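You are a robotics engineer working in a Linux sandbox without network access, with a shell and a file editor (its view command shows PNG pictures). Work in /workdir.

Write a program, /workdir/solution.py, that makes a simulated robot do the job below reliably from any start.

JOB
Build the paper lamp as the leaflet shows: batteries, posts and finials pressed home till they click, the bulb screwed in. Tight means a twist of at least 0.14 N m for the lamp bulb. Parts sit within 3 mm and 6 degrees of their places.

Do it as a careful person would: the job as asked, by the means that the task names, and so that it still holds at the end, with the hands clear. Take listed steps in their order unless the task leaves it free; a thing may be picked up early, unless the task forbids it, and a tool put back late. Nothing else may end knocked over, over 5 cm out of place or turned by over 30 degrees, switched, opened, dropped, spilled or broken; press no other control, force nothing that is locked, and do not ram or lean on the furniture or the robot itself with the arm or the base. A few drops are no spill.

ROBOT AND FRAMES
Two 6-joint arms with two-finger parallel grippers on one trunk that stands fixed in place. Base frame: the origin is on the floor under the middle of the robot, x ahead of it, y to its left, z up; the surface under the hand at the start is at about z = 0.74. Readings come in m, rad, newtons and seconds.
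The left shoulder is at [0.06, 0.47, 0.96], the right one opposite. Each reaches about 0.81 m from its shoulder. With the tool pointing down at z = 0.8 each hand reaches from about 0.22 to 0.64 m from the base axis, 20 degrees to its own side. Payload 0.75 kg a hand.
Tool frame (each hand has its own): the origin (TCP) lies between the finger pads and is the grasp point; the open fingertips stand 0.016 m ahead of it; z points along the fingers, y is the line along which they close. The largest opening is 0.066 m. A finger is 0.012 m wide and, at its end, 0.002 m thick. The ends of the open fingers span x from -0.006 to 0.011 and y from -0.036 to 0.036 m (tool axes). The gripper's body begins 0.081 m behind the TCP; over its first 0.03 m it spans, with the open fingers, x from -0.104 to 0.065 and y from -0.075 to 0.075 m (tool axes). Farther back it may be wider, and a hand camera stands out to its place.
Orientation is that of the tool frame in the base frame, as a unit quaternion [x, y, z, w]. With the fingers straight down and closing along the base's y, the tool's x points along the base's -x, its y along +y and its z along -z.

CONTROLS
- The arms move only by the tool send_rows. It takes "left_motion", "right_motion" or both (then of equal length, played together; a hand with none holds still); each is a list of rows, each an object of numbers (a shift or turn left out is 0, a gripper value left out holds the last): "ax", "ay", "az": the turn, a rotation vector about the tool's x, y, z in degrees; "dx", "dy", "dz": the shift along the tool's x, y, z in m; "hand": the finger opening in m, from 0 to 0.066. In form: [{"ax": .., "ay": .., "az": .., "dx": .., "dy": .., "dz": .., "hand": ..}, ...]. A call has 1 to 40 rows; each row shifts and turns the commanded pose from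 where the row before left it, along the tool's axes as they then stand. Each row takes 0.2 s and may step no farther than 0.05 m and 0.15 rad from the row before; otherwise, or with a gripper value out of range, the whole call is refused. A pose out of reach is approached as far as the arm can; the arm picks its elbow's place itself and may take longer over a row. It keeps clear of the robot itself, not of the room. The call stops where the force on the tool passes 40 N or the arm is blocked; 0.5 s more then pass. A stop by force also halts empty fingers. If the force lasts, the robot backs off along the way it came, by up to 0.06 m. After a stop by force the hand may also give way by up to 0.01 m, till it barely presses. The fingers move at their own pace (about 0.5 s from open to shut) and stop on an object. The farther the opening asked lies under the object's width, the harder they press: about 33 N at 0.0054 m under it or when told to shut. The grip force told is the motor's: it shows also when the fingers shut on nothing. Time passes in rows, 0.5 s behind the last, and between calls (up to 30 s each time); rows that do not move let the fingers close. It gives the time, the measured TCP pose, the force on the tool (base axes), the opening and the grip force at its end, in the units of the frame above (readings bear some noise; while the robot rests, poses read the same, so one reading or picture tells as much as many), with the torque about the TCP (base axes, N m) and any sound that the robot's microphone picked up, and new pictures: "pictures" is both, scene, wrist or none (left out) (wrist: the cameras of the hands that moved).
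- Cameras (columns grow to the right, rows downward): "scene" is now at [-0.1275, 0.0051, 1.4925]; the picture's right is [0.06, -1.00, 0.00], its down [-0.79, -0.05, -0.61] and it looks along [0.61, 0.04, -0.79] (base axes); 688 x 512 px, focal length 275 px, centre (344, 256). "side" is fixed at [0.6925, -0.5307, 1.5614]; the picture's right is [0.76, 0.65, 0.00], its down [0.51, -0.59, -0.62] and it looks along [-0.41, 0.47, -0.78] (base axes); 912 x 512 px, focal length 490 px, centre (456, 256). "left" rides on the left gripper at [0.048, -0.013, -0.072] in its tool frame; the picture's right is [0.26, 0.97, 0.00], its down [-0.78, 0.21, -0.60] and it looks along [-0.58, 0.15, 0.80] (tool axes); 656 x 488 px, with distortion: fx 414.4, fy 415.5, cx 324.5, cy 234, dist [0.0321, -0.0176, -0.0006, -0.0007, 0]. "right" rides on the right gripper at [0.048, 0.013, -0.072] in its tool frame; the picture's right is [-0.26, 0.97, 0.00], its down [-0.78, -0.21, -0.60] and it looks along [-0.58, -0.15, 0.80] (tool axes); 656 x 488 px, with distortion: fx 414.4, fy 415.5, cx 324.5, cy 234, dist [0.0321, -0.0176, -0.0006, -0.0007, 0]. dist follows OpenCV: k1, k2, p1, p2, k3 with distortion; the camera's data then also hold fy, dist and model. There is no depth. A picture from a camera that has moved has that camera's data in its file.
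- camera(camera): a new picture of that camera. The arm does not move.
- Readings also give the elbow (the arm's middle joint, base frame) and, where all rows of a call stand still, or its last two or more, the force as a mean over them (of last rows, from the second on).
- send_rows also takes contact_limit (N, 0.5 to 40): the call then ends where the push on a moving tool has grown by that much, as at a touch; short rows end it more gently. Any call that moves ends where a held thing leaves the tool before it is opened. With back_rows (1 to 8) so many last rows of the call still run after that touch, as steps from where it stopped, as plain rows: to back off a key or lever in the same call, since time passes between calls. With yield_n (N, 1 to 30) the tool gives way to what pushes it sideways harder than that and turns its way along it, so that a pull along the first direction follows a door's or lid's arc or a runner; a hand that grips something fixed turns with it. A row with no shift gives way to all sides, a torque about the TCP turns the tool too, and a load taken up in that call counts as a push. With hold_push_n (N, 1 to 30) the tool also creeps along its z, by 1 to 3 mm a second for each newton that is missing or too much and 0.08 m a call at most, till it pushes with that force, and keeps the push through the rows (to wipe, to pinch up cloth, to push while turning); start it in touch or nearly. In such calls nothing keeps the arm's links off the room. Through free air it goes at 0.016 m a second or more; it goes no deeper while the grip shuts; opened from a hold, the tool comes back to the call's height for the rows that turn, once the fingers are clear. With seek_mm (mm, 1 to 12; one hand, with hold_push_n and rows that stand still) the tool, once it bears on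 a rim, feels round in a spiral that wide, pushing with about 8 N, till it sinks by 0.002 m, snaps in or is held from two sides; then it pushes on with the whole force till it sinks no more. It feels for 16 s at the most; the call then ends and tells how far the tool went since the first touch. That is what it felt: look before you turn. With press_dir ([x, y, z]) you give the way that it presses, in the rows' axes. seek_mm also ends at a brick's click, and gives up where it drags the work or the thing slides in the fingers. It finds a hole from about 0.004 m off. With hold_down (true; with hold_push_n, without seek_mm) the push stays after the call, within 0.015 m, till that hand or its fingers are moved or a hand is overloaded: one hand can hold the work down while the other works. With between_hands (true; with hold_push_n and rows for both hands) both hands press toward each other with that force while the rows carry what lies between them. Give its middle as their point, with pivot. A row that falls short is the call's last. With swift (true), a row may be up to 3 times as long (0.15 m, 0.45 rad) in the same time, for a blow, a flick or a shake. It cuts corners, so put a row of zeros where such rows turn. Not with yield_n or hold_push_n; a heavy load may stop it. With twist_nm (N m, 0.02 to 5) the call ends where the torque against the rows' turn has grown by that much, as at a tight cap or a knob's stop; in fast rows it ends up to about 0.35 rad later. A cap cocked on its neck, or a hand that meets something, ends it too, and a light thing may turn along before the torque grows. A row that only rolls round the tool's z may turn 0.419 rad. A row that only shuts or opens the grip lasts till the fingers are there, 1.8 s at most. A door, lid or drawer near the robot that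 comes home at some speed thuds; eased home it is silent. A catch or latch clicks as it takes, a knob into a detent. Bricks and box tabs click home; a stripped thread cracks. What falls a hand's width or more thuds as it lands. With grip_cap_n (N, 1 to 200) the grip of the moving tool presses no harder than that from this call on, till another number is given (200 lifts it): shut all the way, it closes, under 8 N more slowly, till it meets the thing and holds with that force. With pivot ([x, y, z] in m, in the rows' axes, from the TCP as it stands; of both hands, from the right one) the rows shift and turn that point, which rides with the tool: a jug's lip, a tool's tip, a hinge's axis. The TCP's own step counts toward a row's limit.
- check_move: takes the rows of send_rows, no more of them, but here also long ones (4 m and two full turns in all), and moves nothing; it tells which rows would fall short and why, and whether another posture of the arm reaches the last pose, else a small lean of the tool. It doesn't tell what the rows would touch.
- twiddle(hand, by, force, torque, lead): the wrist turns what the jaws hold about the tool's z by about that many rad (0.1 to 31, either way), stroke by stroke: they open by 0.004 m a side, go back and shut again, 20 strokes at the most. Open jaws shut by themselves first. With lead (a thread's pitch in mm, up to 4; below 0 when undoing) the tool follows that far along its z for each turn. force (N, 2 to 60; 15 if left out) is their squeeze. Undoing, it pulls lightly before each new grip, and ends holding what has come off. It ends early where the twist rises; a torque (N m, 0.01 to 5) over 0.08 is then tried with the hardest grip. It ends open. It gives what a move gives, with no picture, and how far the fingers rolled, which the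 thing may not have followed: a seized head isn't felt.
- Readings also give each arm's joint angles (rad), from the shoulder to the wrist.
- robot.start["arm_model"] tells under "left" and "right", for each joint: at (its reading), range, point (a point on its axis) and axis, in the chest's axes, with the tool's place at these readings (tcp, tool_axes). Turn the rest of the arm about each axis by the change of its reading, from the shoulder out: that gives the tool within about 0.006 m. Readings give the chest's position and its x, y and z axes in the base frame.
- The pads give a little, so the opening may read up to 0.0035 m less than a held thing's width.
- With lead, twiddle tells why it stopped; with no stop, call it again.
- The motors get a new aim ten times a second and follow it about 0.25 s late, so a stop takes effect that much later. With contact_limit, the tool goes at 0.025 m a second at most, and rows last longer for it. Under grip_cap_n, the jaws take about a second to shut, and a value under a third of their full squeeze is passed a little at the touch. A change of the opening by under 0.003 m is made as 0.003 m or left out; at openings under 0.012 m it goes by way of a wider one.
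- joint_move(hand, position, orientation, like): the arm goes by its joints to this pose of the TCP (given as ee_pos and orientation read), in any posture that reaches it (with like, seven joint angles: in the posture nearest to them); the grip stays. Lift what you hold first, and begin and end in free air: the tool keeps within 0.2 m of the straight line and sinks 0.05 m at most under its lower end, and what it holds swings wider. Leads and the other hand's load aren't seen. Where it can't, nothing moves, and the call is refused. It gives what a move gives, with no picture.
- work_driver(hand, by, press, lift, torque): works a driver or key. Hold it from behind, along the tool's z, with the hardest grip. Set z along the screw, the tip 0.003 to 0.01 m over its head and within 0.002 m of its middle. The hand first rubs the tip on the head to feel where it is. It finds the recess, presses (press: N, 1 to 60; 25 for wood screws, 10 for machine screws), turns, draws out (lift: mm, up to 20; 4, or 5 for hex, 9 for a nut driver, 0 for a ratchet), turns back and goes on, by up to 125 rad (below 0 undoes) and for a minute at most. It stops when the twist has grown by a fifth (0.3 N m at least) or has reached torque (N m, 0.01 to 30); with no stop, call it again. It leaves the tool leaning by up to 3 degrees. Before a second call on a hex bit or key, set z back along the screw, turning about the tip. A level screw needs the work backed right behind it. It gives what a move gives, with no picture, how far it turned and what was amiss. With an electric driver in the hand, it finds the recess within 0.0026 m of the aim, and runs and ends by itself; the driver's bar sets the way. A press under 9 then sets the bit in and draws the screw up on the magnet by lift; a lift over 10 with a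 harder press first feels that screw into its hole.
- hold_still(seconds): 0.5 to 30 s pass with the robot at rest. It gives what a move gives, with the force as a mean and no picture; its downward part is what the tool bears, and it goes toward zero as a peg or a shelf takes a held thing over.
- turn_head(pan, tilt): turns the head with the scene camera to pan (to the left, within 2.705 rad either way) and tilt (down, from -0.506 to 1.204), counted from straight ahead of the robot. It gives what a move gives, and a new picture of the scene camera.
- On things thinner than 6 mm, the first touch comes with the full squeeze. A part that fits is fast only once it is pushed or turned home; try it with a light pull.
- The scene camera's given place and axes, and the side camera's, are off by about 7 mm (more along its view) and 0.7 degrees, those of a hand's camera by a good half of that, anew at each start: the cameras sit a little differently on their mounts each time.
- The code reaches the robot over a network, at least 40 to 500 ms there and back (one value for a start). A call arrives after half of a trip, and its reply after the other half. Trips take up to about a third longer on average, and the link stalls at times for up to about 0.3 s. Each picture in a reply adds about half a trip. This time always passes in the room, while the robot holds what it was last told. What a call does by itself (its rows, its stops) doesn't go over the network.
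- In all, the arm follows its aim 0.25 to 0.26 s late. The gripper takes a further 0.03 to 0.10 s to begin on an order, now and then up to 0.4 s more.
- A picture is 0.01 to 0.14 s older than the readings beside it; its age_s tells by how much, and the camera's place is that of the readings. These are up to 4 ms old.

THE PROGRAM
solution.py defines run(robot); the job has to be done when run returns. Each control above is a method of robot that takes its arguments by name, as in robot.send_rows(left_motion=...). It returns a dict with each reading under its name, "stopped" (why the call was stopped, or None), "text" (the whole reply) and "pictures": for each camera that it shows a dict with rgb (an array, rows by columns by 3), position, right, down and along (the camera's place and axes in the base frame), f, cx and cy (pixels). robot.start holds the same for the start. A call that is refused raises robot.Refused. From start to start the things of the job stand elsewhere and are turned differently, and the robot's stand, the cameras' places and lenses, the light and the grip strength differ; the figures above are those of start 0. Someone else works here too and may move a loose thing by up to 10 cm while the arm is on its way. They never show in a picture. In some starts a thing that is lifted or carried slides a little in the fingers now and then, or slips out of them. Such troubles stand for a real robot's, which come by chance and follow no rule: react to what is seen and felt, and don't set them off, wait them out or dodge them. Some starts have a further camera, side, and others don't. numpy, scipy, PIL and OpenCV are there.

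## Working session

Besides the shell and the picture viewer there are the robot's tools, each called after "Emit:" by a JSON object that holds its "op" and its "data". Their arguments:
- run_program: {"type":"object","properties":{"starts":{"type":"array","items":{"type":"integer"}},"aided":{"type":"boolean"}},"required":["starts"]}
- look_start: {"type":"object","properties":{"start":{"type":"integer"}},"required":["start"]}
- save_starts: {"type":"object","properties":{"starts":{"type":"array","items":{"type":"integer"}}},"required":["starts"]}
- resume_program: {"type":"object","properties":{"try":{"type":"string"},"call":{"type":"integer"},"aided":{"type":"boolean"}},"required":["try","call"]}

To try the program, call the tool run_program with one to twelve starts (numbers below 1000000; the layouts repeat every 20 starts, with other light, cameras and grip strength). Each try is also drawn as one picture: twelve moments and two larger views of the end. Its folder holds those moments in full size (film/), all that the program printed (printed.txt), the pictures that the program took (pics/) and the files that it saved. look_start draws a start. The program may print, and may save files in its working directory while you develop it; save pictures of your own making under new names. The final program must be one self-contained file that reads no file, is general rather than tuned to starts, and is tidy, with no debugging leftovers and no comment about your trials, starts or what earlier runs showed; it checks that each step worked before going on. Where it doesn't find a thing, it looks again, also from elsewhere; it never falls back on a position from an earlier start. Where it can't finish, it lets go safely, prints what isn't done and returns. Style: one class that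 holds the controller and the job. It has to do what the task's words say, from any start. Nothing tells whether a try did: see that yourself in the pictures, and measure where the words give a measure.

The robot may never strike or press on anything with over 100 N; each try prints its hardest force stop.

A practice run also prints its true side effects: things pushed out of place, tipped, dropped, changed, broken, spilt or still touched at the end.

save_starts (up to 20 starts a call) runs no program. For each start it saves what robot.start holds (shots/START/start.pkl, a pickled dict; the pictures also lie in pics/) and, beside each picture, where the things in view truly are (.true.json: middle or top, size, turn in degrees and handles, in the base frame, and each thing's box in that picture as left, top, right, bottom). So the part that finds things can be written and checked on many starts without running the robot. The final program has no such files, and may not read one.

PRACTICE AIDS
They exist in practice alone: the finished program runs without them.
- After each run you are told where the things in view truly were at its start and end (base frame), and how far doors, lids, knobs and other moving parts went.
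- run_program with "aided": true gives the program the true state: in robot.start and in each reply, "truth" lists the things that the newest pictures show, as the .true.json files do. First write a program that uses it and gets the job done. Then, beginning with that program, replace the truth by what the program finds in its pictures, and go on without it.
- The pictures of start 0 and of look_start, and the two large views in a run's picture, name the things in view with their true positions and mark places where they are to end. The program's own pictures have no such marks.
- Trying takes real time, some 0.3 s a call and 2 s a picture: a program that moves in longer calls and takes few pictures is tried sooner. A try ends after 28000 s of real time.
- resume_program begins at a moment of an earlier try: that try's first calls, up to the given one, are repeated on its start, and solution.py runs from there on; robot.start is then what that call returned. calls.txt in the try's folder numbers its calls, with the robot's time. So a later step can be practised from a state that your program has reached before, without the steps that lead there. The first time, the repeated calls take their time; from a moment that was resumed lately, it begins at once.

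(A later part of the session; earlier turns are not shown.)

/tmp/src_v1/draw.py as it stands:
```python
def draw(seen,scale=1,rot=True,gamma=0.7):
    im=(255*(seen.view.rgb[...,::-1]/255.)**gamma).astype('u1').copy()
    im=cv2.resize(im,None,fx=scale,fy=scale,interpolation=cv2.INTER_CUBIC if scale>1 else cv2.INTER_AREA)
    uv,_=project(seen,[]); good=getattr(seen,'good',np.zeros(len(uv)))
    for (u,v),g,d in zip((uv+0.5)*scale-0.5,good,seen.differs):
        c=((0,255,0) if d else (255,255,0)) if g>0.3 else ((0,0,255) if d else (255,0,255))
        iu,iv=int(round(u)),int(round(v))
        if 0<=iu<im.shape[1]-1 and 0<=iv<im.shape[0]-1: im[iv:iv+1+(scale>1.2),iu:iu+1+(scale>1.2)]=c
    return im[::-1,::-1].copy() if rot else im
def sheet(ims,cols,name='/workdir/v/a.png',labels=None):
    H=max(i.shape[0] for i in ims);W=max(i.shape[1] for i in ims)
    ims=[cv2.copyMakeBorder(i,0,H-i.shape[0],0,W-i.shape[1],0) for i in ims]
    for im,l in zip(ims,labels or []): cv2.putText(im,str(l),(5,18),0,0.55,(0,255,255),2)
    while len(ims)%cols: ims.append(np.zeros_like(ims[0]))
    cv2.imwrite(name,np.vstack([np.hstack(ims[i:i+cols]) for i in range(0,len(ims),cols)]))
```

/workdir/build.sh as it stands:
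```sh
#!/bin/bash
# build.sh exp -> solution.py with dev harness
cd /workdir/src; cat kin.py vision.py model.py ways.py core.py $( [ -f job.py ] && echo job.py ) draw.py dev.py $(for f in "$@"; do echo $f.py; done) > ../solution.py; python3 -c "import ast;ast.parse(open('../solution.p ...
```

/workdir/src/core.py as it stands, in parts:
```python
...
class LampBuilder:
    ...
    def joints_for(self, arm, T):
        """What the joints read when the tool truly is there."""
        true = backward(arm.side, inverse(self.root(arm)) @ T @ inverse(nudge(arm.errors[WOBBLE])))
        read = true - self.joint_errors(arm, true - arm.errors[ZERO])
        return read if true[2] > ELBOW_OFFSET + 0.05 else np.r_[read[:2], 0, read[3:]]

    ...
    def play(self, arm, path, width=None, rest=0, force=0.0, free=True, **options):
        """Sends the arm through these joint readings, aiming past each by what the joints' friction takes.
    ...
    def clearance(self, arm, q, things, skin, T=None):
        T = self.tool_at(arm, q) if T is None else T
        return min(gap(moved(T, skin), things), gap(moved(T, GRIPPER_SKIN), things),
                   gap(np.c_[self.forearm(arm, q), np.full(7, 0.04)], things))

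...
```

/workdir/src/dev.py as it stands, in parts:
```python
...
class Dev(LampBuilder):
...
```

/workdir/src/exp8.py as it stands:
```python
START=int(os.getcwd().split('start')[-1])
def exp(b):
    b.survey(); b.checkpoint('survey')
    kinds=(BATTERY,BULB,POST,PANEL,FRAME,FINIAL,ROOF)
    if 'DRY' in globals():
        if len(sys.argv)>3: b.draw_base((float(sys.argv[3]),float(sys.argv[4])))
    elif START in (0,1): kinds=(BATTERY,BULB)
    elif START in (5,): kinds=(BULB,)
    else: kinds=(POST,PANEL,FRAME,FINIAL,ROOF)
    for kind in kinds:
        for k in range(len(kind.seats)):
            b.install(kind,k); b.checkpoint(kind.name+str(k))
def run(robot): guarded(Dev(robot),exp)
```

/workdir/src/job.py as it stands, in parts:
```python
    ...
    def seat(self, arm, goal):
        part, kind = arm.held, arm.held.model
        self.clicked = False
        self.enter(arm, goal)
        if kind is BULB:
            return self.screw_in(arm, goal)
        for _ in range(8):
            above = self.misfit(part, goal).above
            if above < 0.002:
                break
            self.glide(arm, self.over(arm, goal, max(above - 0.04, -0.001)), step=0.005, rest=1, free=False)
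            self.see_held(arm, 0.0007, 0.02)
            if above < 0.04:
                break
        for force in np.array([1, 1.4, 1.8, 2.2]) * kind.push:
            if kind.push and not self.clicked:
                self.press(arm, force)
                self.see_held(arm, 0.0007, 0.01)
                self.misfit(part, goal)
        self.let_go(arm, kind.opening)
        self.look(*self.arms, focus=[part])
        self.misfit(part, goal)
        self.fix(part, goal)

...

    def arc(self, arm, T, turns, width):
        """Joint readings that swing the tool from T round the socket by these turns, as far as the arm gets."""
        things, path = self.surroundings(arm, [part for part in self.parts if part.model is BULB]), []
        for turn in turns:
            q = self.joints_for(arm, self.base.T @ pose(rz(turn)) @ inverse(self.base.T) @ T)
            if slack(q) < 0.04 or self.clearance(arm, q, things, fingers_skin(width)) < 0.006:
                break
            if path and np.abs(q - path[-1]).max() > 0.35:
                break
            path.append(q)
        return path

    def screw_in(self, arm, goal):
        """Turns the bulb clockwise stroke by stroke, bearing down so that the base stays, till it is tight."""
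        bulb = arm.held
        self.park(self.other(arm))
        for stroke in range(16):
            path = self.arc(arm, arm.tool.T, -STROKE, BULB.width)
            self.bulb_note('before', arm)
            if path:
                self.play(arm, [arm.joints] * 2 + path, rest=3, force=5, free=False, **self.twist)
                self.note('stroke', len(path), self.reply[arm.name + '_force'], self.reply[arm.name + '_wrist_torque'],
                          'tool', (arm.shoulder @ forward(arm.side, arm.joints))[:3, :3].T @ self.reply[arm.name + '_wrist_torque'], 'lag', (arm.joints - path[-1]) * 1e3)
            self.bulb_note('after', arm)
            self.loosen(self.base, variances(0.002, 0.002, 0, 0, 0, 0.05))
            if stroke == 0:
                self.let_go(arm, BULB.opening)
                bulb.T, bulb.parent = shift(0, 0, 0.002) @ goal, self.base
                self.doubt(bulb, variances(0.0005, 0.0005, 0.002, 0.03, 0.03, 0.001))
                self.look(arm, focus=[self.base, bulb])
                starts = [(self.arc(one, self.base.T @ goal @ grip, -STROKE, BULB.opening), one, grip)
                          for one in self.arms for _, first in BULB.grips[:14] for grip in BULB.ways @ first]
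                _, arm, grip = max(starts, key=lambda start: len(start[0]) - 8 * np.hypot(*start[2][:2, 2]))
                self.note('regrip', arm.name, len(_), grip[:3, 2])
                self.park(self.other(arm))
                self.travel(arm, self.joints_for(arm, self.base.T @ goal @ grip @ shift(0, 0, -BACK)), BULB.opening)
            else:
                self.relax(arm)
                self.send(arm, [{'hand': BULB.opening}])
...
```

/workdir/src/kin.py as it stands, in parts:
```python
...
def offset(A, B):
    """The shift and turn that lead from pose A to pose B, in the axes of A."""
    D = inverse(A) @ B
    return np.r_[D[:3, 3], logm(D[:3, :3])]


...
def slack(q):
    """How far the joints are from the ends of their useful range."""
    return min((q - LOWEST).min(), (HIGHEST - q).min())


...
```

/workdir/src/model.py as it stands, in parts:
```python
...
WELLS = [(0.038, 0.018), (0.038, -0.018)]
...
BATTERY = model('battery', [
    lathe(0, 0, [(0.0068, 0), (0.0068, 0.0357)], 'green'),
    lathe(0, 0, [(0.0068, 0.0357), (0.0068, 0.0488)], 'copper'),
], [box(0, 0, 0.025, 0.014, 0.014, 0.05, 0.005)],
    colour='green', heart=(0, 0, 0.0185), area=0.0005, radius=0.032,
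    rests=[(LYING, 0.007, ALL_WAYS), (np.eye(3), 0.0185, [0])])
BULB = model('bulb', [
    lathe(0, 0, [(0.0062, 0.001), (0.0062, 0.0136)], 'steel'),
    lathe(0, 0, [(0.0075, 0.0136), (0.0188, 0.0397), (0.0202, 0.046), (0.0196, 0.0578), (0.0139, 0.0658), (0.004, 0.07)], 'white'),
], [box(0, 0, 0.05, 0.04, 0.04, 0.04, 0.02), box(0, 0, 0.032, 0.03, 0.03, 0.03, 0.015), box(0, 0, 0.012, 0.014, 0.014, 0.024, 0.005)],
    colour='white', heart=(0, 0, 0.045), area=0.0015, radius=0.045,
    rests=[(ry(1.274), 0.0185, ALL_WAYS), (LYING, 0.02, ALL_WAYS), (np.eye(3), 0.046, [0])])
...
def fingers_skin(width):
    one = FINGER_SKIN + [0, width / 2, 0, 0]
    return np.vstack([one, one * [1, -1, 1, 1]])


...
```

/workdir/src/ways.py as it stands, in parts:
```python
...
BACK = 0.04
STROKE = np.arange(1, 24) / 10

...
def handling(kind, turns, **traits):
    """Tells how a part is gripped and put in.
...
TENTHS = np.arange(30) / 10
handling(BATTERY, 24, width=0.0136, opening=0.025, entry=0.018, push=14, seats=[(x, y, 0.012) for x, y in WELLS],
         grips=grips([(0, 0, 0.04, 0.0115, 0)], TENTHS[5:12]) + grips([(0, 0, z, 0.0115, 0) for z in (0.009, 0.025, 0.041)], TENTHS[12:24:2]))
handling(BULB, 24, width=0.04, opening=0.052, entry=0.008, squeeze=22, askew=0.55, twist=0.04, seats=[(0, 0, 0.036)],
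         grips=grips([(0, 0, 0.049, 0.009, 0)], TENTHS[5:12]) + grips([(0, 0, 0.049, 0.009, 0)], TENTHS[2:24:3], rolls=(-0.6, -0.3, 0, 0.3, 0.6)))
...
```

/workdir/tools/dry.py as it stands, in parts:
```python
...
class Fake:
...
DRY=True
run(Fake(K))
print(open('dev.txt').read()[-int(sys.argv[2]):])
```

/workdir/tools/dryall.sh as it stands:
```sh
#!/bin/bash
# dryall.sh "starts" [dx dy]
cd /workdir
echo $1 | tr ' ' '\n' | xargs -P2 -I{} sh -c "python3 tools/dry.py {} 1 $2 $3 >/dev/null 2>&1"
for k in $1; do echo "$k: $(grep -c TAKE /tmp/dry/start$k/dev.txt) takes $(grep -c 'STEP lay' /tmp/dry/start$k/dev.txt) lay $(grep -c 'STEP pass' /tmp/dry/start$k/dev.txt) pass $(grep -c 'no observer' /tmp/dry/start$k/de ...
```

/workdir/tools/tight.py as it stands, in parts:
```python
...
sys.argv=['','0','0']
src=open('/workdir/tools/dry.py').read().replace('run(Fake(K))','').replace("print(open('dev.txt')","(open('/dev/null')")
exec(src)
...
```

```bash
cd /workdir && python3 - <<'E'
s=open('src/ways.py').read()
a=s.index("handling(BATTERY"); b=s.index("handling(BULB")
s=s[:a]+'''handling(BATTERY, 24, width=0.0136, opening=0.024, entry=0.018, push=14, askew=0.3, seats=[(x, y, 0.012) for x, y in WELLS],
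         grips=grips([(0, 0, 0.04, 0.0115, 0)], TENTHS[5:12])
         + grips([(0, 0, z, 0.0115, 0) for z in (0.009, 0.025, 0.041)], TENTHS[12:24:2])
         + grips([(0, 0, z, 0.0135, -1) for z in (0.005, 0.045)], TENTHS[9:23:2]))
'''+s[b:]
s=s.replace("STROKE = np.arange(1, 24) / 10","STROKE = np.arange(24) / 10")
open('src/ways.py','w').write(s)
s=open('src/job.py').read()
s=s.replace("if slack(q) < 0.04 or self.clearance(arm, q, things, fingers_skin(width)) < 0.006:","if slack(q) < margin or self.clearance(arm, q, things, fingers_skin(width)) < 0.006:")
s=s.replace("def arc(self, arm, T, turns, width):","def arc(self, arm, T, turns, width, margin=0.02):")
s=s.replace("-STROKE, BULB.opening), one, grip)","-STROKE, BULB.opening, 0.1), one, grip)")
s=s.replace("""            if path:
                self.play(arm, [arm.joints] * 2 + path""","""            if path and stroke:
                self.play(arm, [arm.joints] * 2 + path""")
open('src/job.py','w').write(s)
E
./build.sh exp8; tools/dryall.sh "0 6"; grep -E "stroke|regrip" /tmp/dry/start0/dev.txt | head -4
```

```text
0: 3 takes 0 lay 0 pass 0 noobs | Trouble: a straight way is out of reach | TAKE bulb | [58 145] cpu 6.232 real 5.879 MB 92
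6: 4 takes 1 lay 0 pass 0 noobs | Trouble: a straight way is out of reach | TAKE bulb | [68 161] cpu 17.7 real 17.32 MB 92
[55 131] regrip left 22 [ 0.1667  0.6223 -0.7648]
```

```bash
cd /workdir && cat > /tmp/dbg.py <<'E'
import sys
sys.argv=['','0','0']
src=open('/workdir/tools/dry.py').read().replace('run(Fake(K))','').replace("print(open('dev.txt')","(open('/dev/null')")
exec(src)
ol=Dev.line
def line(s,arm,start,goal,step=0.01):
    r=ol(s,arm,start,goal,step)
    if r is None: print(arm.name,arm.joints,s.joints_for(arm,goal),offset(start,goal))
    return r
Dev.line=line
run(Fake(0))
E
python3 /tmp/dbg.py | tail -12 | cut -c1-250; grep -v "^ " /tmp/dry/start0/dev.txt | tail -12 | cut -c1-200
```

```text
left [ 1.0736  0.9997  0.7233 -0.7064  1.303   1.4883] [ 0.986   1.3209  0.     -0.577   2.056   2.134 ] [-0.0029 -0.003   0.0396 -0.6745 -0.0004 -0.8018]
^^^^^^^^^^^^^^^^^^^^^^^^^^^^^^^^^^^^
  File "/workdir/solution.py", line 1132, in settle
    self.glide(arm, goal, rest=1)
    ~~~~~~~~~~^^^^^^^^^^^^^^^^^^^
  File "/workdir/solution.py", line 1126, in glide
    raise Trouble('a straight way is out of reach')
Trouble: a straight way is out of reach

[25 61] STEP seat left 1.314
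[36 86] CHECKPOINT battery1 call 36
[36 86] TAKE bulb [-0.1706 -0.0824  0.0058] left z [ 0.8534 -0.4927 -0.17  ] at [ 0.0017 -0.001   0.0487] flip False seat 2.591
[42 103] STEP seat left 1.544
[51 128] TRUTH before w 0.04
[52 128] TRUTH after w 0.04
[55 131] regrip left 22 [ 0.1667  0.6223 -0.7648]
[58 145] TRUTH open w 0.052
[58 145] Traceback (most recent call last):
Trouble: a straight way is out of reach

[58 145] cpu 6.341 real 5.789 MB 91
```

```bash
cd /workdir && sed -i 's/            return self.screw_in(arm, goal)/            return self.screw_in(arm, BULB.seats[0])/' src/job.py && ./build.sh exp8; tools/dryall.sh "0 6"; grep -E "stroke|regrip" /tmp/dry/start0/dev.txt | head -4
```

```text
0: 17 takes 0 lay 1 pass 1 noobs |  | TAKE roof | [475 1134] cpu 38.38 real 38.23 MB 97
6: 18 takes 1 lay 1 pass 0 noobs |  | TAKE roof | [486 1175] cpu 55.22 real 55.29 MB 98
[55 131] regrip left 22 [ 0.6223  0.1667 -0.7648]
[62 154] stroke 23 [0.0, 0.2, 0.9] [0.05, -0.02, 0.01] tool [-0.007   0.0538 -0.0072] lag [-0.0231  0.4214 -0.8837 -0.1393  0.6573  0.1668]
[71 170] stroke 23 [0.0, 0.2, 0.9] [0.05, -0.02, 0.01] tool [-0.007   0.0538 -0.0072] lag [-0.0231  0.4214 -0.8838 -0.1393  0.6573  0.1668]
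[80 186] stroke 23 [0.0, 0.2, 0.9] [0.05, -0.02, 0.01] tool [-0.007   0.0538 -0.0072] lag [-0.0231  0.4214 -0.8838 -0.1393  0.6573  0.1668]
```

```bash
cd /workdir && sed -i 's/for stroke in range(16):/for stroke in range(9):/' src/job.py && python3 - <<'E'
s=open('/workdir/src/exp8.py').read()
s=s.replace("    for kind in kinds:","    if START==1: b.twist=dict(twist_nm=0.15)\n    if START==5: Dev.squeeze=lambda s,k: 14\n    for kind in kinds:")
open('/workdir/src/exp8.py','w').write(s)
E
./build.sh exp8
```

```text
(no output)
```

Emit:
{"op": "run_program", "data": {"starts": [0,1,5,2,7], "aided": true}}

```text
start 0: the program ran to its end; ended at 112 s after 53 calls; force stops 0; side effects: none; picture: runs/011_start0/film.png
truly, at the start (base frame, m): paper panel middle [0.33, -0.148, 0.816], turned 0.0 degrees; paper panel middle [0.33, -0.208, 0.816], turned 0.0 degrees; paper panel middle [0.33, -0.268, 0.816], turned 0.0 degrees; paper panel middle [0.33, -0.328, 0.816], turned 0.0 degrees; top frame middle [0.49, 0.22, 0.767], turned -90.0 degrees; lamp roof middle [0.5, -0.19, 0.771], turned -90.0 degrees; lamp battery middle [0.3, 0.079, 0.756], turned -19.0 degrees; lamp battery middle [0.344, -0.008, 0.756], turned -82.0 degrees; lamp bulb middle [0.352, -0.09, 0.765], turned 142.0 degrees; corner post middle [0.335, 0.15, 0.837], turned -90.0 degrees; brass finial middle [0.443, -0.284, 0.759], turned 18.0 degrees; corner post middle [0.335, 0.215, 0.837], turned -90.0 degrees; brass finial middle [0.578, -0.193, 0.759], turned 75.0 degrees; corner post middle [0.335, 0.28, 0.837], turned -90.0 degrees; brass finial middle [0.411, -0.154, 0.759], turned -73.0 degrees; corner post middle [0.335, 0.345, 0.837], turned -90.0 degrees
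truly, at the end (base frame, m): paper panel middle [0.33, -0.148, 0.816], turned 0.0 degrees; paper panel middle [0.33, -0.208, 0.816], turned 0.0 degrees; paper panel middle [0.33, -0.268, 0.816], turned 0.0 degrees; paper panel middle [0.33, -0.328, 0.816], turned 0.0 degrees; top frame middle [0.49, 0.22, 0.767], turned -90.0 degrees; lamp roof middle [0.5, -0.19, 0.771], turned -90.0 degrees; lamp battery middle [0.3, 0.079, 0.756], turned -19.0 degrees; lamp battery middle [0.344, -0.008, 0.756], turned -82.0 degrees; lamp bulb middle [0.352, -0.09, 0.765], turned 142.0 degrees; corner post middle [0.335, 0.15, 0.837], turned -90.0 degrees; brass finial middle [0.443, -0.284, 0.759], turned 18.0 degrees; corner post middle [0.335, 0.215, 0.837], turned -90.0 degrees; brass finial middle [0.578, -0.193, 0.759], turned 75.0 degrees; corner post middle [0.335, 0.28, 0.837], turned -90.0 degrees; brass finial middle [0.411, -0.154, 0.759], turned -73.0 degrees; corner post middle [0.335, 0.345, 0.837], turned -90.0 degrees
~~~~~~~~^^^^^^^^^^^^^^^^^^^^^^^^^^^^^^^^^^^^^^^^^^
  File "solution.py", line 1453, in take
    self.grasp(arm, part, grip)
    ~~~~~~~~~~^^^^^^^^^^^^^^^^^
  File "solution.py", line 1431, in grasp
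    raise Trouble(f'the jaws missed the {kind.name}')
<run_path>.Trouble: the jaws missed the battery

start 1: the program ran to its end; ended at 448 s after 256 calls; force stops 0; side effects: none; picture: runs/011_start1/film.png
truly, at the start (base frame, m): paper panel middle [0.33, -0.198, 0.816], turned 0.0 degrees; paper panel middle [0.33, -0.258, 0.816], turned 0.0 degrees; paper panel middle [0.33, -0.318, 0.816], turned 0.0 degrees; paper panel middle [0.33, -0.378, 0.816], turned 0.0 degrees; top frame middle [0.49, 0.17, 0.767], turned -90.0 degrees; lamp roof middle [0.532, -0.268, 0.771], turned -17.0 degrees; lamp battery middle [0.282, -0.141, 0.756], turned -83.0 degrees; lamp battery middle [0.364, -0.152, 0.756], turned -24.0 degrees; lamp bulb middle [0.371, -0.039, 0.765], turned 29.0 degrees; corner post middle [0.335, 0.1, 0.837], turned -90.0 degrees; brass finial middle [0.321, -0.161, 0.759], turned 41.0 degrees; corner post middle [0.335, 0.165, 0.837], turned -90.0 degrees; brass finial middle [0.341, -0.44, 0.759], turned -25.0 degrees; corner post middle [0.335, 0.23, 0.837], turned -90.0 degrees; brass finial middle [0.429, -0.328, 0.759], turned -16.0 degrees; corner post middle [0.335, 0.295, 0.837], turned -90.0 degrees
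truly, at the end (base frame, m): paper panel middle [0.33, -0.197, 0.816], turned 0.0 degrees; paper panel middle [0.33, -0.257, 0.816], turned 0.0 degrees; paper panel middle [0.33, -0.317, 0.816], turned 0.0 degrees; paper panel middle [0.33, -0.377, 0.816], turned 0.0 degrees; top frame middle [0.49, 0.17, 0.767], turned -90.0 degrees; lamp roof middle [0.532, -0.268, 0.771], turned -17.0 degrees; lamp battery middle [0.521, -0.072, 0.784], turned -79.0 degrees; lamp battery middle [0.521, -0.036, 0.784], turned -96.0 degrees; lamp bulb middle [0.483, -0.054, 0.814], turned -163.0 degrees; corner post middle [0.335, 0.1, 0.837], turned -90.0 degrees; brass finial middle [0.321, -0.161, 0.759], turned 41.0 degrees; corner post middle [0.335, 0.165, 0.837], turned -90.0 degrees; brass finial middle [0.341, -0.44, 0.759], turned -25.0 degrees; corner post middle [0.335, 0.23, 0.837], turned -90.0 degrees; brass finial middle [0.429, -0.328, 0.759], turned -16.0 degrees; corner post middle [0.335, 0.295, 0.837], turned -90.0 degrees

start 5: the program ran to its end; ended at 348 s after 184 calls; force stops 0; side effects: none; picture: runs/011_start5/film.png
truly, at the start (base frame, m): paper panel middle [0.33, -0.148, 0.816], turned 0.0 degrees; paper panel middle [0.33, -0.208, 0.816], turned 0.0 degrees; paper panel middle [0.33, -0.268, 0.816], turned 0.0 degrees; paper panel middle [0.33, -0.328, 0.816], turned 0.0 degrees; top frame middle [0.49, 0.22, 0.767], turned -90.0 degrees; lamp roof middle [0.514, -0.232, 0.771], turned 25.0 degrees; lamp battery middle [0.312, 0.049, 0.756], turned 10.0 degrees; lamp battery middle [0.321, 0.111, 0.756], turned -48.0 degrees; lamp bulb middle [0.335, -0.06, 0.784], turned -90.0 degrees; corner post middle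 [0.335, 0.15, 0.837], turned -90.0 degrees; brass finial middle [0.497, -0.116, 0.759], turned -91.0 degrees; corner post middle [0.335, 0.215, 0.837], turned -90.0 degrees; brass finial middle [0.479, -0.378, 0.759], turned -119.0 degrees; corner post middle [0.335, 0.28, 0.837], turned -90.0 degrees; brass finial middle [0.49, -0.329, 0.759], turned -22.0 degrees; corner post middle [0.335, 0.345, 0.837], turned -90.0 degrees
truly, at the end (base frame, m): paper panel middle [0.33, -0.147, 0.816], turned 0.0 degrees; paper panel middle [0.33, -0.207, 0.816], turned 0.0 degrees; paper panel middle [0.33, -0.267, 0.816], turned 0.0 degrees; paper panel middle [0.33, -0.328, 0.816], turned 0.0 degrees; top frame middle [0.49, 0.22, 0.767], turned -90.0 degrees; lamp roof middle [0.514, -0.232, 0.771], turned 25.0 degrees; lamp battery middle [0.312, 0.049, 0.756], turned 10.0 degrees; lamp battery middle [0.321, 0.111, 0.756], turned -48.0 degrees; lamp bulb middle [0.487, -0.005, 0.815], turned 80.0 degrees; corner post middle [0.335, 0.15, 0.837], turned -90.0 degrees; brass finial middle [0.497, -0.116, 0.759], turned -91.0 degrees; corner post middle [0.335, 0.215, 0.837], turned -90.0 degrees; brass finial middle [0.479, -0.378, 0.759], turned -119.0 degrees; corner post middle [0.335, 0.28, 0.837], turned -90.0 degrees; brass finial middle [0.49, -0.329, 0.759], turned -22.0 degrees; corner post middle [0.335, 0.345, 0.837], turned -90.0 degrees

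start 2: the program ran to its end; ended at 163 s after 86 calls; force stops 0; side effects: none; picture: runs/011_start2/film.png
truly, at the start (base frame, m): paper panel middle [0.33, -0.148, 0.816], turned 0.0 degrees; paper panel middle [0.33, -0.208, 0.816], turned 0.0 degrees; paper panel middle [0.33, -0.268, 0.816], turned 0.0 degrees; paper panel middle [0.33, -0.328, 0.816], turned 0.0 degrees; top frame middle [0.49, 0.22, 0.767], turned -90.0 degrees; lamp roof middle [0.455, -0.208, 0.771], turned -89.0 degrees; lamp battery middle [0.362, 0.112, 0.756], turned 50.0 degrees; lamp battery middle [0.291, 0.038, 0.756], turned -90.0 degrees; lamp bulb middle [0.367, -0.064, 0.765], turned 96.0 degrees; corner post middle [0.335, 0.15, 0.837], turned -90.0 degrees; brass finial middle [0.423, -0.335, 0.759], turned -94.0 degrees; corner post middle [0.335, 0.215, 0.837], turned -90.0 degrees; brass finial middle [0.541, -0.151, 0.759], turned 51.0 degrees; corner post middle [0.335, 0.28, 0.837], turned -90.0 degrees; brass finial middle [0.531, -0.275, 0.759], turned -89.0 degrees; corner post middle [0.335, 0.345, 0.837], turned -90.0 degrees
truly, at the end (base frame, m): paper panel middle [0.33, -0.148, 0.816], turned 0.0 degrees; paper panel middle [0.33, -0.208, 0.816], turned 0.0 degrees; paper panel middle [0.33, -0.268, 0.816], turned 0.0 degrees; paper panel middle [0.33, -0.328, 0.816], turned 0.0 degrees; top frame middle [0.49, 0.22, 0.767], turned -90.0 degrees; lamp roof middle [0.455, -0.208, 0.771], turned -89.0 degrees; lamp battery middle [0.362, 0.112, 0.756], turned 50.0 degrees; lamp battery middle [0.291, 0.038, 0.756], turned -90.0 degrees; lamp bulb middle [0.367, -0.064, 0.765], turned 98.0 degrees; corner post middle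 [0.55, -0.06, 0.85], turned 179.0 degrees; brass finial middle [0.423, -0.335, 0.759], turned -94.0 degrees; corner post middle [0.335, 0.215, 0.837], turned -90.0 degrees; brass finial middle [0.541, -0.151, 0.759], turned 51.0 degrees; corner post middle [0.335, 0.28, 0.837], turned -90.0 degrees; brass finial middle [0.531, -0.275, 0.759], turned -89.0 degrees; corner post middle [0.335, 0.345, 0.837], turned -90.0 degrees
~~~^^^^^^^^^^^^^^^^^^^^^^^^^^^^^^^^^^^^^^^^^^
  File "solution.py", line 1453, in take
    self.grasp(arm, part, grip)
    ~~~~~~~~~~^^^^^^^^^^^^^^^^^
  File "solution.py", line 1425, in grasp
    raise Trouble(f'the {kind.name} is not where it was')
<run_path>.Trouble: the post is not where it was

start 7: the program ran to its end; ended at 222 s after 143 calls; force stops 0; side effects: none; picture: runs/011_start7/film.png
truly, at the start (base frame, m): paper panel middle [0.28, -0.148, 0.816], turned 0.0 degrees; paper panel middle [0.28, -0.208, 0.816], turned 0.0 degrees; paper panel middle [0.28, -0.268, 0.816], turned 0.0 degrees; paper panel middle [0.28, -0.328, 0.816], turned 0.0 degrees; top frame middle [0.44, 0.22, 0.767], turned -90.0 degrees; lamp roof middle [0.473, -0.168, 0.771], turned -171.0 degrees; lamp battery middle [0.259, -0.04, 0.756], turned -41.0 degrees; lamp battery middle [0.234, 0.034, 0.756], turned 67.0 degrees; lamp bulb middle [0.337, -0.056, 0.765], turned -14.0 degrees; corner post middle [0.285, 0.15, 0.837], turned -90.0 degrees; brass finial middle [0.417, -0.27, 0.759], turned 103.0 degrees; corner post middle [0.285, 0.215, 0.837], turned -90.0 degrees; brass finial middle [0.374, -0.361, 0.759], turned 158.0 degrees; corner post middle [0.285, 0.28, 0.837], turned -90.0 degrees; brass finial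 middle [0.305, -0.118, 0.759], turned 164.0 degrees; corner post middle [0.285, 0.345, 0.837], turned -90.0 degrees
truly, at the end (base frame, m): paper panel middle [0.28, -0.148, 0.816], turned 0.0 degrees; paper panel middle [0.28, -0.208, 0.816], turned 0.0 degrees; paper panel middle [0.28, -0.268, 0.816], turned 0.0 degrees; paper panel middle [0.28, -0.328, 0.816], turned 0.0 degrees; top frame middle [0.44, 0.22, 0.767], turned -90.0 degrees; lamp roof middle [0.473, -0.168, 0.771], turned -171.0 degrees; lamp battery middle [0.259, -0.04, 0.756], turned -41.0 degrees; lamp battery middle [0.234, 0.034, 0.756], turned 67.0 degrees; lamp bulb middle [0.337, -0.056, 0.765], turned -14.0 degrees; corner post middle [0.5, -0.06, 0.85], turned 180.0 degrees; brass finial middle [0.417, -0.27, 0.759], turned 103.0 degrees; corner post middle [0.285, 0.215, 0.837], turned -90.0 degrees; brass finial middle [0.374, -0.361, 0.759], turned 158.0 degrees; corner post middle [0.285, 0.28, 0.837], turned -90.0 degrees; brass finial middle [0.305, -0.118, 0.759], turned 164.0 degrees; corner post middle [0.5, 0.06, 0.85], turned 91.0 degrees
~~~^^^^^^^^^^^^^^^^^^^^^^^^^^^^^^^^^^^^^^^^^^
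  File "solution.py", line 1453, in take
    self.grasp(arm, part, grip)
    ~~~~~~~~~~^^^^^^^^^^^^^^^^^
  File "solution.py", line 1425, in grasp
    raise Trouble(f'the {kind.name} is not where it was')
<run_path>.Trouble: the post is not where it was
```

```bash
cd /workdir; sed -n '/CHECKPOINT survey/,$p' runs/011_start1/dev.txt | cut -c1-230
```

```text
[45 73] CHECKPOINT survey call 45
[45 73] TAKE battery [-0.1358 -0.1251  0.0067] right z [ 0.8415  0.     -0.5403] at [-0.0004  0.      0.0403] flip True seat 2.662
[47 82] see 15 right [-0.1 -1.2 -0.3  2.1 -0.1 -1.1] [  0.66 261.58] battery [ 0.82 93.01] [-0.6 -0.3  1.4  3.9 -5.1 -1.4]
[49 84] see 16 right [ 0.  -0.   0.  -0.4  0.2  0.1] [  0.68 214.85] battery [ 0.76 89.23] [-0.3 -0.1  1.   0.5 -4.2 -3.6]
[52 88] at part right [ 0.4421 -0.5488 -0.8738]
[53 89] closed 0.013
[55 92] see 17 right [-0.3 -0.5 -0.1 -0.1 -1.1  0.5] [  0.77 299.29] battery [ 0.71 59.75] [-0.3  0.1  0.5  2.2  4.5 -0. ]
[55 92] STEP seat right 1.875
[61 107] see 18 left [ 0.8  0.6  0.5  0.8  0.  -0.5] right [-0.7 -0.7 -0.1  0.  -1.6  0.3] [   0.81 1031.6 ] battery [  0.67 127.49] [ 0.5  0.  -1.6 -0.1  6.  -0. ]
[64 110] see 19 left [ 0.   0.1 -0.   0.1 -0.2  0. ] right [-0.  -0.3  0.   0.2  0.3 -0.2] [  0.8  998.37] battery [  0.64 125.44] [-0.1  0.  -0.   0.4  2.1 -0. ]
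[64 110] misfit battery [-1.8 -0.7 24.8] [5. 8. 1.]
[65 112] misfit battery [ 0.2 -0.3 20.6] [-3. -4.  2.]
[66 113] misfit battery [ 1.4 -0.7 17.2] [ 7. -4.  1.]
[66 113] misfit battery [ 1.4 -0.7 17.2] [ 7. -4.  1.]
[67 115] pressed 5 [2.6, 2.7, 7.3] [0.32, -0.04, 0.08] False
[70 116] see 20 left [ 0.  -0.   0.1  0.1  0.2 -0.1] right [-0.1 -0.  -0.  -0.1 -0.1 -0.1] [  0.8  825.14] battery [  0.58 108.3 ] [ 0.3  0.   0.   0.3 -6.7  0. ]
[70 116] misfit battery [-0.5 -0.1 13. ] [8. 8. 5.]
[70 116] misfit battery [-0.5 -0.1 13. ] [8. 8. 5.]
[73 119] see 21 left [ 0.  -0.   0.   0.1 -0.  -0.1] right [ 0.  -0.2 -0.1 -0.  -0.  -0.1] [  0.78 755.42] battery [ 0.48 99.83] [-0.4  0.  -0.  -0.  11.1 -0. ]
[74 122] REPLY right None heard: snap
[74 122] pressed 14 [2.9, 3.9, 19.5] [0.54, 0.12, 0.12] True
[77 123] see 22 left [ 0.   0.1 -0.  -0.1  0.  -0.1] right [-0.1 -0.  -0.1 -0.1 -0.1  0.1] [  0.75 650.3 ] battery [ 0.51 91.93] [ 0.1 -0.   0.7 -0.  -0.2 -0. ]
[77 123] misfit battery [-3.  -0.3 -1.6] [-7. 40. 15.]
[82 128] see 23 left [ 0.   0.   0.   0.2 -0.1 -0. ] right [-0.2 -0.1  0.   0.1  0.1  0. ] [  0.83 937.01] battery [  0.66 121.01] [ 1.1 -1.3  1.8  3.5  7.7  0.1]
[82 128] misfit battery [-2.8  0.2 -1.4] [ 1. 57. 18.]
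[82 128] CHECKPOINT battery0 call 82
[82 128] TAKE battery [-0.2327 -0.0944  0.0068] right z [ 0.9307 -0.2494 -0.2675] at [-0.0023  0.0006  0.0457] flip False seat 2.175
[85 141] see 24 right [-0.2 -0.5 -0.3  0.7 -0.4 -0.4] [  0.8  207.38] battery [ 0.92 58.46] [-0.2 -0.1  0.3 -6.3 -3.5  3.6]
[87 143] see 25 right [-0.2  0.2 -0.  -0.1 -0.2 -0.4] [  0.78 160.43] battery [ 0.89 67.41] [ 0.1  0.1 -0.1  3.3 -0.2  0.5]
[88 145] at part right [-0.1472  0.1291  1.1009]
[89 146] closed 0.0126
[91 148] see 26 right [-0.1 -0.2 -0.1  0.3  0.3  0.1] [  0.75 162.63] battery [ 0.82 64.85] [-0.4  0.3  0.6  6.2 11.3 -0. ]
[91 148] STEP seat right 1.789
[98 169] see 27 left [ 0.6 -0.5  0.1  0.8  0.5  0.6] right [-1.  -0.4 -0.3 -0.1 -1.6 -0.6] [  0.8 644.7] battery [  0.91 121.74] [ 0.   0.  -0.1 -0.  -3.5 -0.2]
[101 171] see 28 left [ 0.1 -0.2  0.  -0.4 -0.2  0.1] right [-0.1 -0.7  0.1  1.1 -0.7 -0.7] [  0.8  669.11] battery [  0.91 115.84] [ 0.  -0.1 -0.  -0.3  0.6 -0.1]
[101 171] misfit battery [ 0.2  0.2 23.6] [  1.  -3. -16.]
[102 173] misfit battery [ 0.3 -0.4 20.6] [  0.   0. -13.]
[103 175] misfit battery [-0.4 -0.1 12.9] [  0.   2. -17.]
[103 175] misfit battery [-0.4 -0.1 12.9] [  0.   2. -17.]
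[105 175] see 29 left [ 0.1 -0.   0.1 -0.2  0.   0. ] right [ 0.1 -0.3  0.1  0.3 -0.5 -0.4] [  0.77 726.61] battery [ 0.86 98.79] [ 0.4 -0.1 -0.  -3.2 -9.9 -0. ]
[105 175] misfit battery [-0.   0.1 12.9] [ -4. -10. -19.]
[105 175] misfit battery [-0.   0.1 12.9] [ -4. -10. -19.]
[108 177] see 30 left [ 0.1 -0.   0.1 -0.   0.1  0.1] right [ 0.2 -0.1  0.   0.1 -0.   0.1] [  0.74 698.3 ] battery [ 0.86 86.04] [-0.8  0.2  0.1  3.2 12.  -0.1]
[109 180] REPLY right None heard: snap
[109 180] pressed 14 [6.0, 5.8, 17.7] [0.32, -0.28, -0.43] True
[112 181] see 31 left [ 0.   0.  -0.  -0.1 -0.2  0.2] right [ 0.1 -0.1  0.  -0.2 -0.5  0.1] [  0.69 633.47] battery [ 0.4 70.2] [-0.1  0.   1.  -0.4 -0.8  0. ]
[112 181] misfit battery [-4.8  1.4 -2.5] [ -7.  40. -12.]
[117 186] see 32 left [ 0.  -0.   0.  -0.  -0.   0.4] right [-0.3 -0.2  0.1  0.7 -0.3  0.1] [  0.74 829.35] battery [ 0.93 88.96] [ 2.  -0.3  0.5 10.5  2.5 -0. ]
[117 186] misfit battery [-2.1  0.4 -1.7] [ -1.  41. -13.]
[117 186] CHECKPOINT battery1 call 117
[117 186] TAKE bulb [-0.112   0.043   0.0047] right z [ 0.8912  0.     -0.4536] at [0.0018 0.     0.0481] flip True seat 3.944
[120 202] see 33 right [-0.2  0.   0.  -1.  -0.6 -0.4] [  0.78 763.97] bulb [  0.95 112.01] [-0.3 -0.2 -0.1 -4.9  2.2 -3.6]
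[122 204] see 34 right [-0.1  0.1  0.   0.1 -0.4  0. ] [  0.69 566.02] bulb [  0.85 105.95] [-0.  -0.5 -0.3 -7.6  4.4 -3.1]
[123 206] at part right [-0.5488  0.0982 -0.0468]
[124 207] closed 0.0385
[126 209] see 35 right [ 0.  -0.2  0.1 -0.2 -0.6  0.2] [  0.71 437.98] bulb [ 0.8  87.79] [  0.4   0.3  -1.2   4.8 -21.7   5.1]
[126 209] STEP seat right 2.085
[132 224] see 36 left [ 0.9  0.8 -0.3  0.  -0.8 -0.9] right [-0.6 -0.3 -0.2 -0.6  0.4  0.5] [   0.83 1107.96] bulb [  0.72 155.51] [-1.2  0.   0.1  0.8 23.4  1.3]
[135 227] see 37 left [ 0.2  0.2  0.1  0.  -0.3 -0.1] right [-0.2 -0.2 -0.1 -0.1  0.4 -0.1] [   0.83 1066.44] bulb [  0.71 153.21] [-0.  -0.  -0.  -0.3 -0.  -0.1]
[135 227] misfit bulb [ 0.8 -0.6 16.5] [ 9.  5. -3.]
[139 233] misfit bulb [ 1.8 -0.2 12.9] [ 2. -6. -4.]
[140 234] misfit bulb [1.3 1.4 6.6] [ 2. -9. -6.]
[140 234] misfit bulb [1.3 1.4 6.6] [ 2. -9. -6.]
[141 236] pressed 5 [1.5, 1.4, 8.3] [-0.02, -0.14, 0.18] False
[144 237] see 38 left [ 0.3  0.2 -0.1 -0.  -0.2 -0.2] right [-0.1  0.   0.  -0.6  0.9  0.1] [   0.83 1009.07] bulb [  0.68 135.5 ] [ 0.3 -0.  -0.1 -0.8 -5.4  0.4]
[144 237] misfit bulb [-0.3 -0.1  3. ] [ 1.  2. -9.]
[146 243] TRUTH before lamp bulb [0.49, -0.05, 0.822] 175.0 0 w 0.0385
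[147 243] TRUTH after lamp bulb [0.49, -0.05, 0.822] 175.0 0 w 0.0385
[151 247] see 39 right [-0.3  0.1  0.3  0.2  0.2  0.8] [  0.87 552.27] base [  0.91 254.81] [-0.7 -0.2  0.  -0.   0.   2. ] bulb [ 0.79 89.94] [0.1 0.  0.9 1.9 6.8 0. ]
[151 247] regrip right 24 [-0.1241  0.4631 -0.8776]
[153 257] TRUTH open lamp bulb [0.49, -0.05, 0.822] 175.0 0 w 0.0515
[154 257] see 40 right [-0.5 -0.  -0.2 -0.5 -1.6 -0.6] [  0.75 929.71] base [  0.89 227.77] [ 0.2  0.1 -0.  -0.  -0.  -0.5] bulb [ 0.86 92.94] [-0.   0.1  0.3  3.8 -6.1 -0. ]
[154 257] misfit bulb [0.  0.1 3.2] [ 6.  1. -0.]
[158 262] TRUTH before lamp bulb [0.489, -0.051, 0.822] 175.0 0 w 0.0385
[159 273] stroke 24 [-8.8, -15.2, 9.1] [0.35, -0.33, 0.25] tool [-0.5218 -0.1472  0.0007] lag [-1.5345 -1.8829  3.3679 15.5627 -6.3834 -1.7057]
[160 273] TRUTH after lamp bulb [0.489, -0.051, 0.821] 43.0 0 w 0.0385
[163 275] see 41 right [-0.2 -0.1 -0.1  0.4 -0.7  0.1] [  0.68 350.35] base [  0.91 181.  ] [-0.6  0.5  0.  -0.   0.  -1.5] bulb [  0.33 101.7 ] [ 0.   0.1 -0.1  0.   0.   0. ]
[165 281] TRUTH open lamp bulb [0.489, -0.051, 0.821] 43.0 0 w 0.0526
[166 281] see 42 right [-0.8 -0.4 -0.2 -0.7 -0.5 -0.6] [  0.73 659.73] base [  0.83 171.79] [-0.1 -0.7 -0.   0.  -0.   0.7] bulb [ 0.58 96.89] [ 0.1 -0.1 -0.1 -1.5 -1.5 -0. ]
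[166 281] misfit bulb [0.1 0.1 3. ] [ 4. -1. -0.]
[171 287] TRUTH before lamp bulb [0.487, -0.051, 0.821] 42.0 0 w 0.0383
[172 297] stroke 24 [-9.0, -16.4, 6.1] [0.54, -0.21, 0.24] tool [-0.6215  0.0544  0.0641] lag [-1.7306 -2.7416  4.4463 17.5782  0.965   6.3638]
[173 297] TRUTH after lamp bulb [0.487, -0.051, 0.82] -90.0 0 w 0.0383
[176 300] see 43 right [-0.1 -0.  -0.1  0.3 -0.5  0.2] [  0.62 347.68] base [  0.92 176.  ] [-1.2  0.1  0.   0.   0.  -1.1] bulb [  0.15 101.23] [ 0.   0.  -0.   0.3 -0.1 -0. ]
[178 306] TRUTH open lamp bulb [0.487, -0.052, 0.82] -90.0 0 w 0.0524
[179 306] see 44 right [-0.5 -0.4 -0.2 -1.  -0.4 -0.8] [  0.69 738.61] base [  0.88 195.25] [-0.1 -0.6  0.   0.  -0.  -0.5] bulb [ 0.14 99.99] [-0.  -0.  -0.  -0.2 -0.   0. ]
[179 306] misfit bulb [0.1 0.1 2.9] [ 4. -1. -0.]
[184 312] TRUTH before lamp bulb [0.486, -0.052, 0.82] -90.0 0 w 0.0385
[185 322] stroke 24 [-10.2, -17.3, 6.3] [0.37, -0.27, 0.28] tool [-0.5314 -0.0718 -0.0254] lag [-1.1466  1.2553 -2.6558 14.0463  6.2996  7.761 ]
[186 322] TRUTH after lamp bulb [0.486, -0.052, 0.819] 137.0 0 w 0.0385
[189 325] see 45 right [-0.  -0.1 -0.2  0.4 -0.4  0.4] [  0.59 342.57] base [  0.86 173.5 ] [-0.7  0.1 -0.   0.   0.  -0.1] bulb [ 0.14 99.68] [ 0.   0.   0.   0.2 -0.1 -0. ]
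[191 331] TRUTH open lamp bulb [0.486, -0.052, 0.819] 137.0 0 w 0.0526
[192 331] see 46 right [-0.3 -0.6 -0.  -0.3 -0.6 -0.8] [  0.68 745.45] base [  0.86 200.14] [-0.2 -0.5  0.   0.  -0.  -0.1] bulb [  0.14 101.16] [ 0.   0.  -0.  -0.  -0.2  0. ]
[192 331] misfit bulb [0.1 0.1 2.9] [ 4. -1. -0.]
[195 334] TRUTH before lamp bulb [0.486, -0.052, 0.819] 137.0 0 w 0.0385
[196 343] stroke 24 [-10.3, -16.8, 8.4] [0.35, -0.35, 0.24] tool [-0.5259 -0.1605  0.0164] lag [-2.2234 -2.5423  6.9196 10.2205 -9.3343  3.6383]
[197 343] TRUTH after lamp bulb [0.486, -0.052, 0.818] 5.0 0 w 0.0385
[200 345] see 47 right [-0.1 -0.1 -0.2  0.2 -0.5  0.1] [  0.6  344.41] base [  0.87 172.  ] [-0.3  0.  -0.  -0.   0.  -0.4] bulb [  0.12 101.37] [ 0.  -0.  -0.   0.1 -0.   0. ]
[202 351] TRUTH open lamp bulb [0.486, -0.052, 0.818] 5.0 0 w 0.0526
[203 351] see 48 right [-0.4 -0.6  0.2 -0.  -0.5 -0.4] [  0.66 697.96] base [  0.86 195.64] [-0.1 -0.4  0.   0.  -0.  -0.2] bulb [ 0.1  98.67] [ 0.   0.   0.   0.  -0.1  0. ]
[203 351] misfit bulb [0.1 0.1 2.9] [ 5. -1. -0.]
[208 357] TRUTH before lamp bulb [0.486, -0.052, 0.818] 5.0 0 w 0.0383
[209 368] stroke 24 [-6.2, -11.7, 8.4] [0.35, -0.23, 0.23] tool [-0.4749 -0.0527 -0.002 ] lag [-2.7503  0.4204 -1.3839 17.2636 -2.3931 -0.4353]
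[210 368] TRUTH after lamp bulb [0.486, -0.053, 0.817] -126.0 0 w 0.0383
[213 370] see 49 right [-0.  -0.   0.   0.1 -0.3 -0. ] [  0.6  343.59] base [  0.88 178.  ] [-0.2  0.1  0.   0.   0.   0.3] bulb [ 0.1  96.95] [ 0.   0.  -0.   0.1 -0.   0. ]
[215 377] TRUTH open lamp bulb [0.486, -0.053, 0.817] -126.0 0 w 0.0524
[216 377] see 50 right [-0.4 -0.7  0.2 -0.2 -0.4 -0.4] [  0.68 722.74] base [  0.88 196.47] [-0.1 -0.5  0.   0.  -0.  -0.2] bulb [ 0.13 99.92] [ 0.   0.  -0.   0.  -0.1  0. ]
[216 377] misfit bulb [0.1 0.1 2.9] [ 5. -1. -0.]
[219 380] TRUTH before lamp bulb [0.485, -0.053, 0.817] -126.0 0 w 0.0383
[220 387] stroke 24 [-9.7, -17.2, 7.3] [0.32, -0.33, 0.25] tool [-0.4982 -0.1596 -0.0129] lag [-2.6878  2.5886 -5.196  13.6052  2.176  -1.3629]
[221 387] TRUTH after lamp bulb [0.485, -0.053, 0.816] 102.0 0 w 0.0383
[224 390] see 51 right [-0.  -0.1 -0.1  0.1 -0.3  0.1] [  0.57 348.35] base [  0.84 177.  ] [-0.2  0.2  0.  -0.   0.   0.8] bulb [  0.1  101.82] [ 0. -0. -0.  0.  0.  0.]
[226 396] TRUTH open lamp bulb [0.485, -0.053, 0.816] 102.0 0 w 0.0524
[227 396] see 52 right [-0.4 -0.4 -0.  -0.4 -0.1 -0.4] [  0.66 702.61] base [  0.83 196.63] [-0.1 -0.4  0.   0.  -0.  -0.1] bulb [ 0.08 96.86] [ 0.  0. -0.  0. -0.  0.]
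[227 396] misfit bulb [0.1 0.1 2.9] [ 5. -1. -0.]
[230 399] TRUTH before lamp bulb [0.485, -0.053, 0.816] 102.0 0 w 0.0383
[231 408] stroke 24 [-9.4, -15.8, 9.4] [0.38, -0.3, 0.25] tool [-0.5358 -0.0989  0.0073] lag [ -2.38     5.4273 -11.3316  14.8842   6.9566   7.4368]
[232 408] TRUTH after lamp bulb [0.485, -0.053, 0.815] -31.0 0 w 0.0383
[235 410] see 53 right [-0.1 -0.  -0.1 -0.  -0.3  0.1] [  0.57 349.38] base [  0.82 174.  ] [0.1 0.2 0.  0.  0.  0.3] bulb [  0.11 101.78] [ 0. -0. -0. -0.  0. -0.]
[237 416] TRUTH open lamp bulb [0.485, -0.053, 0.815] -31.0 0 w 0.0524
[238 416] see 54 right [-0.4 -0.4 -0.1 -0.5 -0.3 -0.6] [  0.65 715.43] base [  0.83 197.58] [-0.1 -0.3  0.   0.  -0.  -0.3] bulb [ 0.09 99.88] [ 0.   0.  -0.   0.1  0.   0. ]
[238 416] misfit bulb [0.1 0.1 2.9] [ 5. -1. -0.]
[241 420] TRUTH before lamp bulb [0.485, -0.053, 0.815] -31.0 0 w 0.0383
[242 430] stroke 24 [-7.6, -15.0, 8.9] [0.4, -0.31, 0.35] tool [-0.6028 -0.1022 -0.0696] lag [ -1.6537  -6.6586  13.5336  10.8361 -15.0373   4.9623]
[243 430] TRUTH after lamp bulb [0.485, -0.053, 0.814] -163.0 0 w 0.0383
[246 432] see 55 right [-0.  -0.1 -0.2  0.1 -0.3  0.4] [  0.55 347.67] base [  0.82 178.  ] [-0.1  0.1  0.  -0.   0.   0.7] bulb [  0.07 101.63] [ 0.  0. -0.  0. -0.  0.]
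[248 438] TRUTH open lamp bulb [0.485, -0.053, 0.814] -163.0 0 w 0.0524
[249 438] see 56 right [-0.4 -0.6 -0.1 -0.1 -0.4 -0.6] [  0.66 669.2 ] base [  0.81 191.83] [-0.2 -0.4  0.   0.  -0.   0.4] bulb [ 0.1  95.29] [ 0.  0. -0. -0. -0.  0.]
[249 438] misfit bulb [0.1 0.1 2.9] [ 5. -1. -0.]
[256 448] CHECKPOINT bulb0 call 256
[256 448] cpu 32.4 real 1030 MB 205
```

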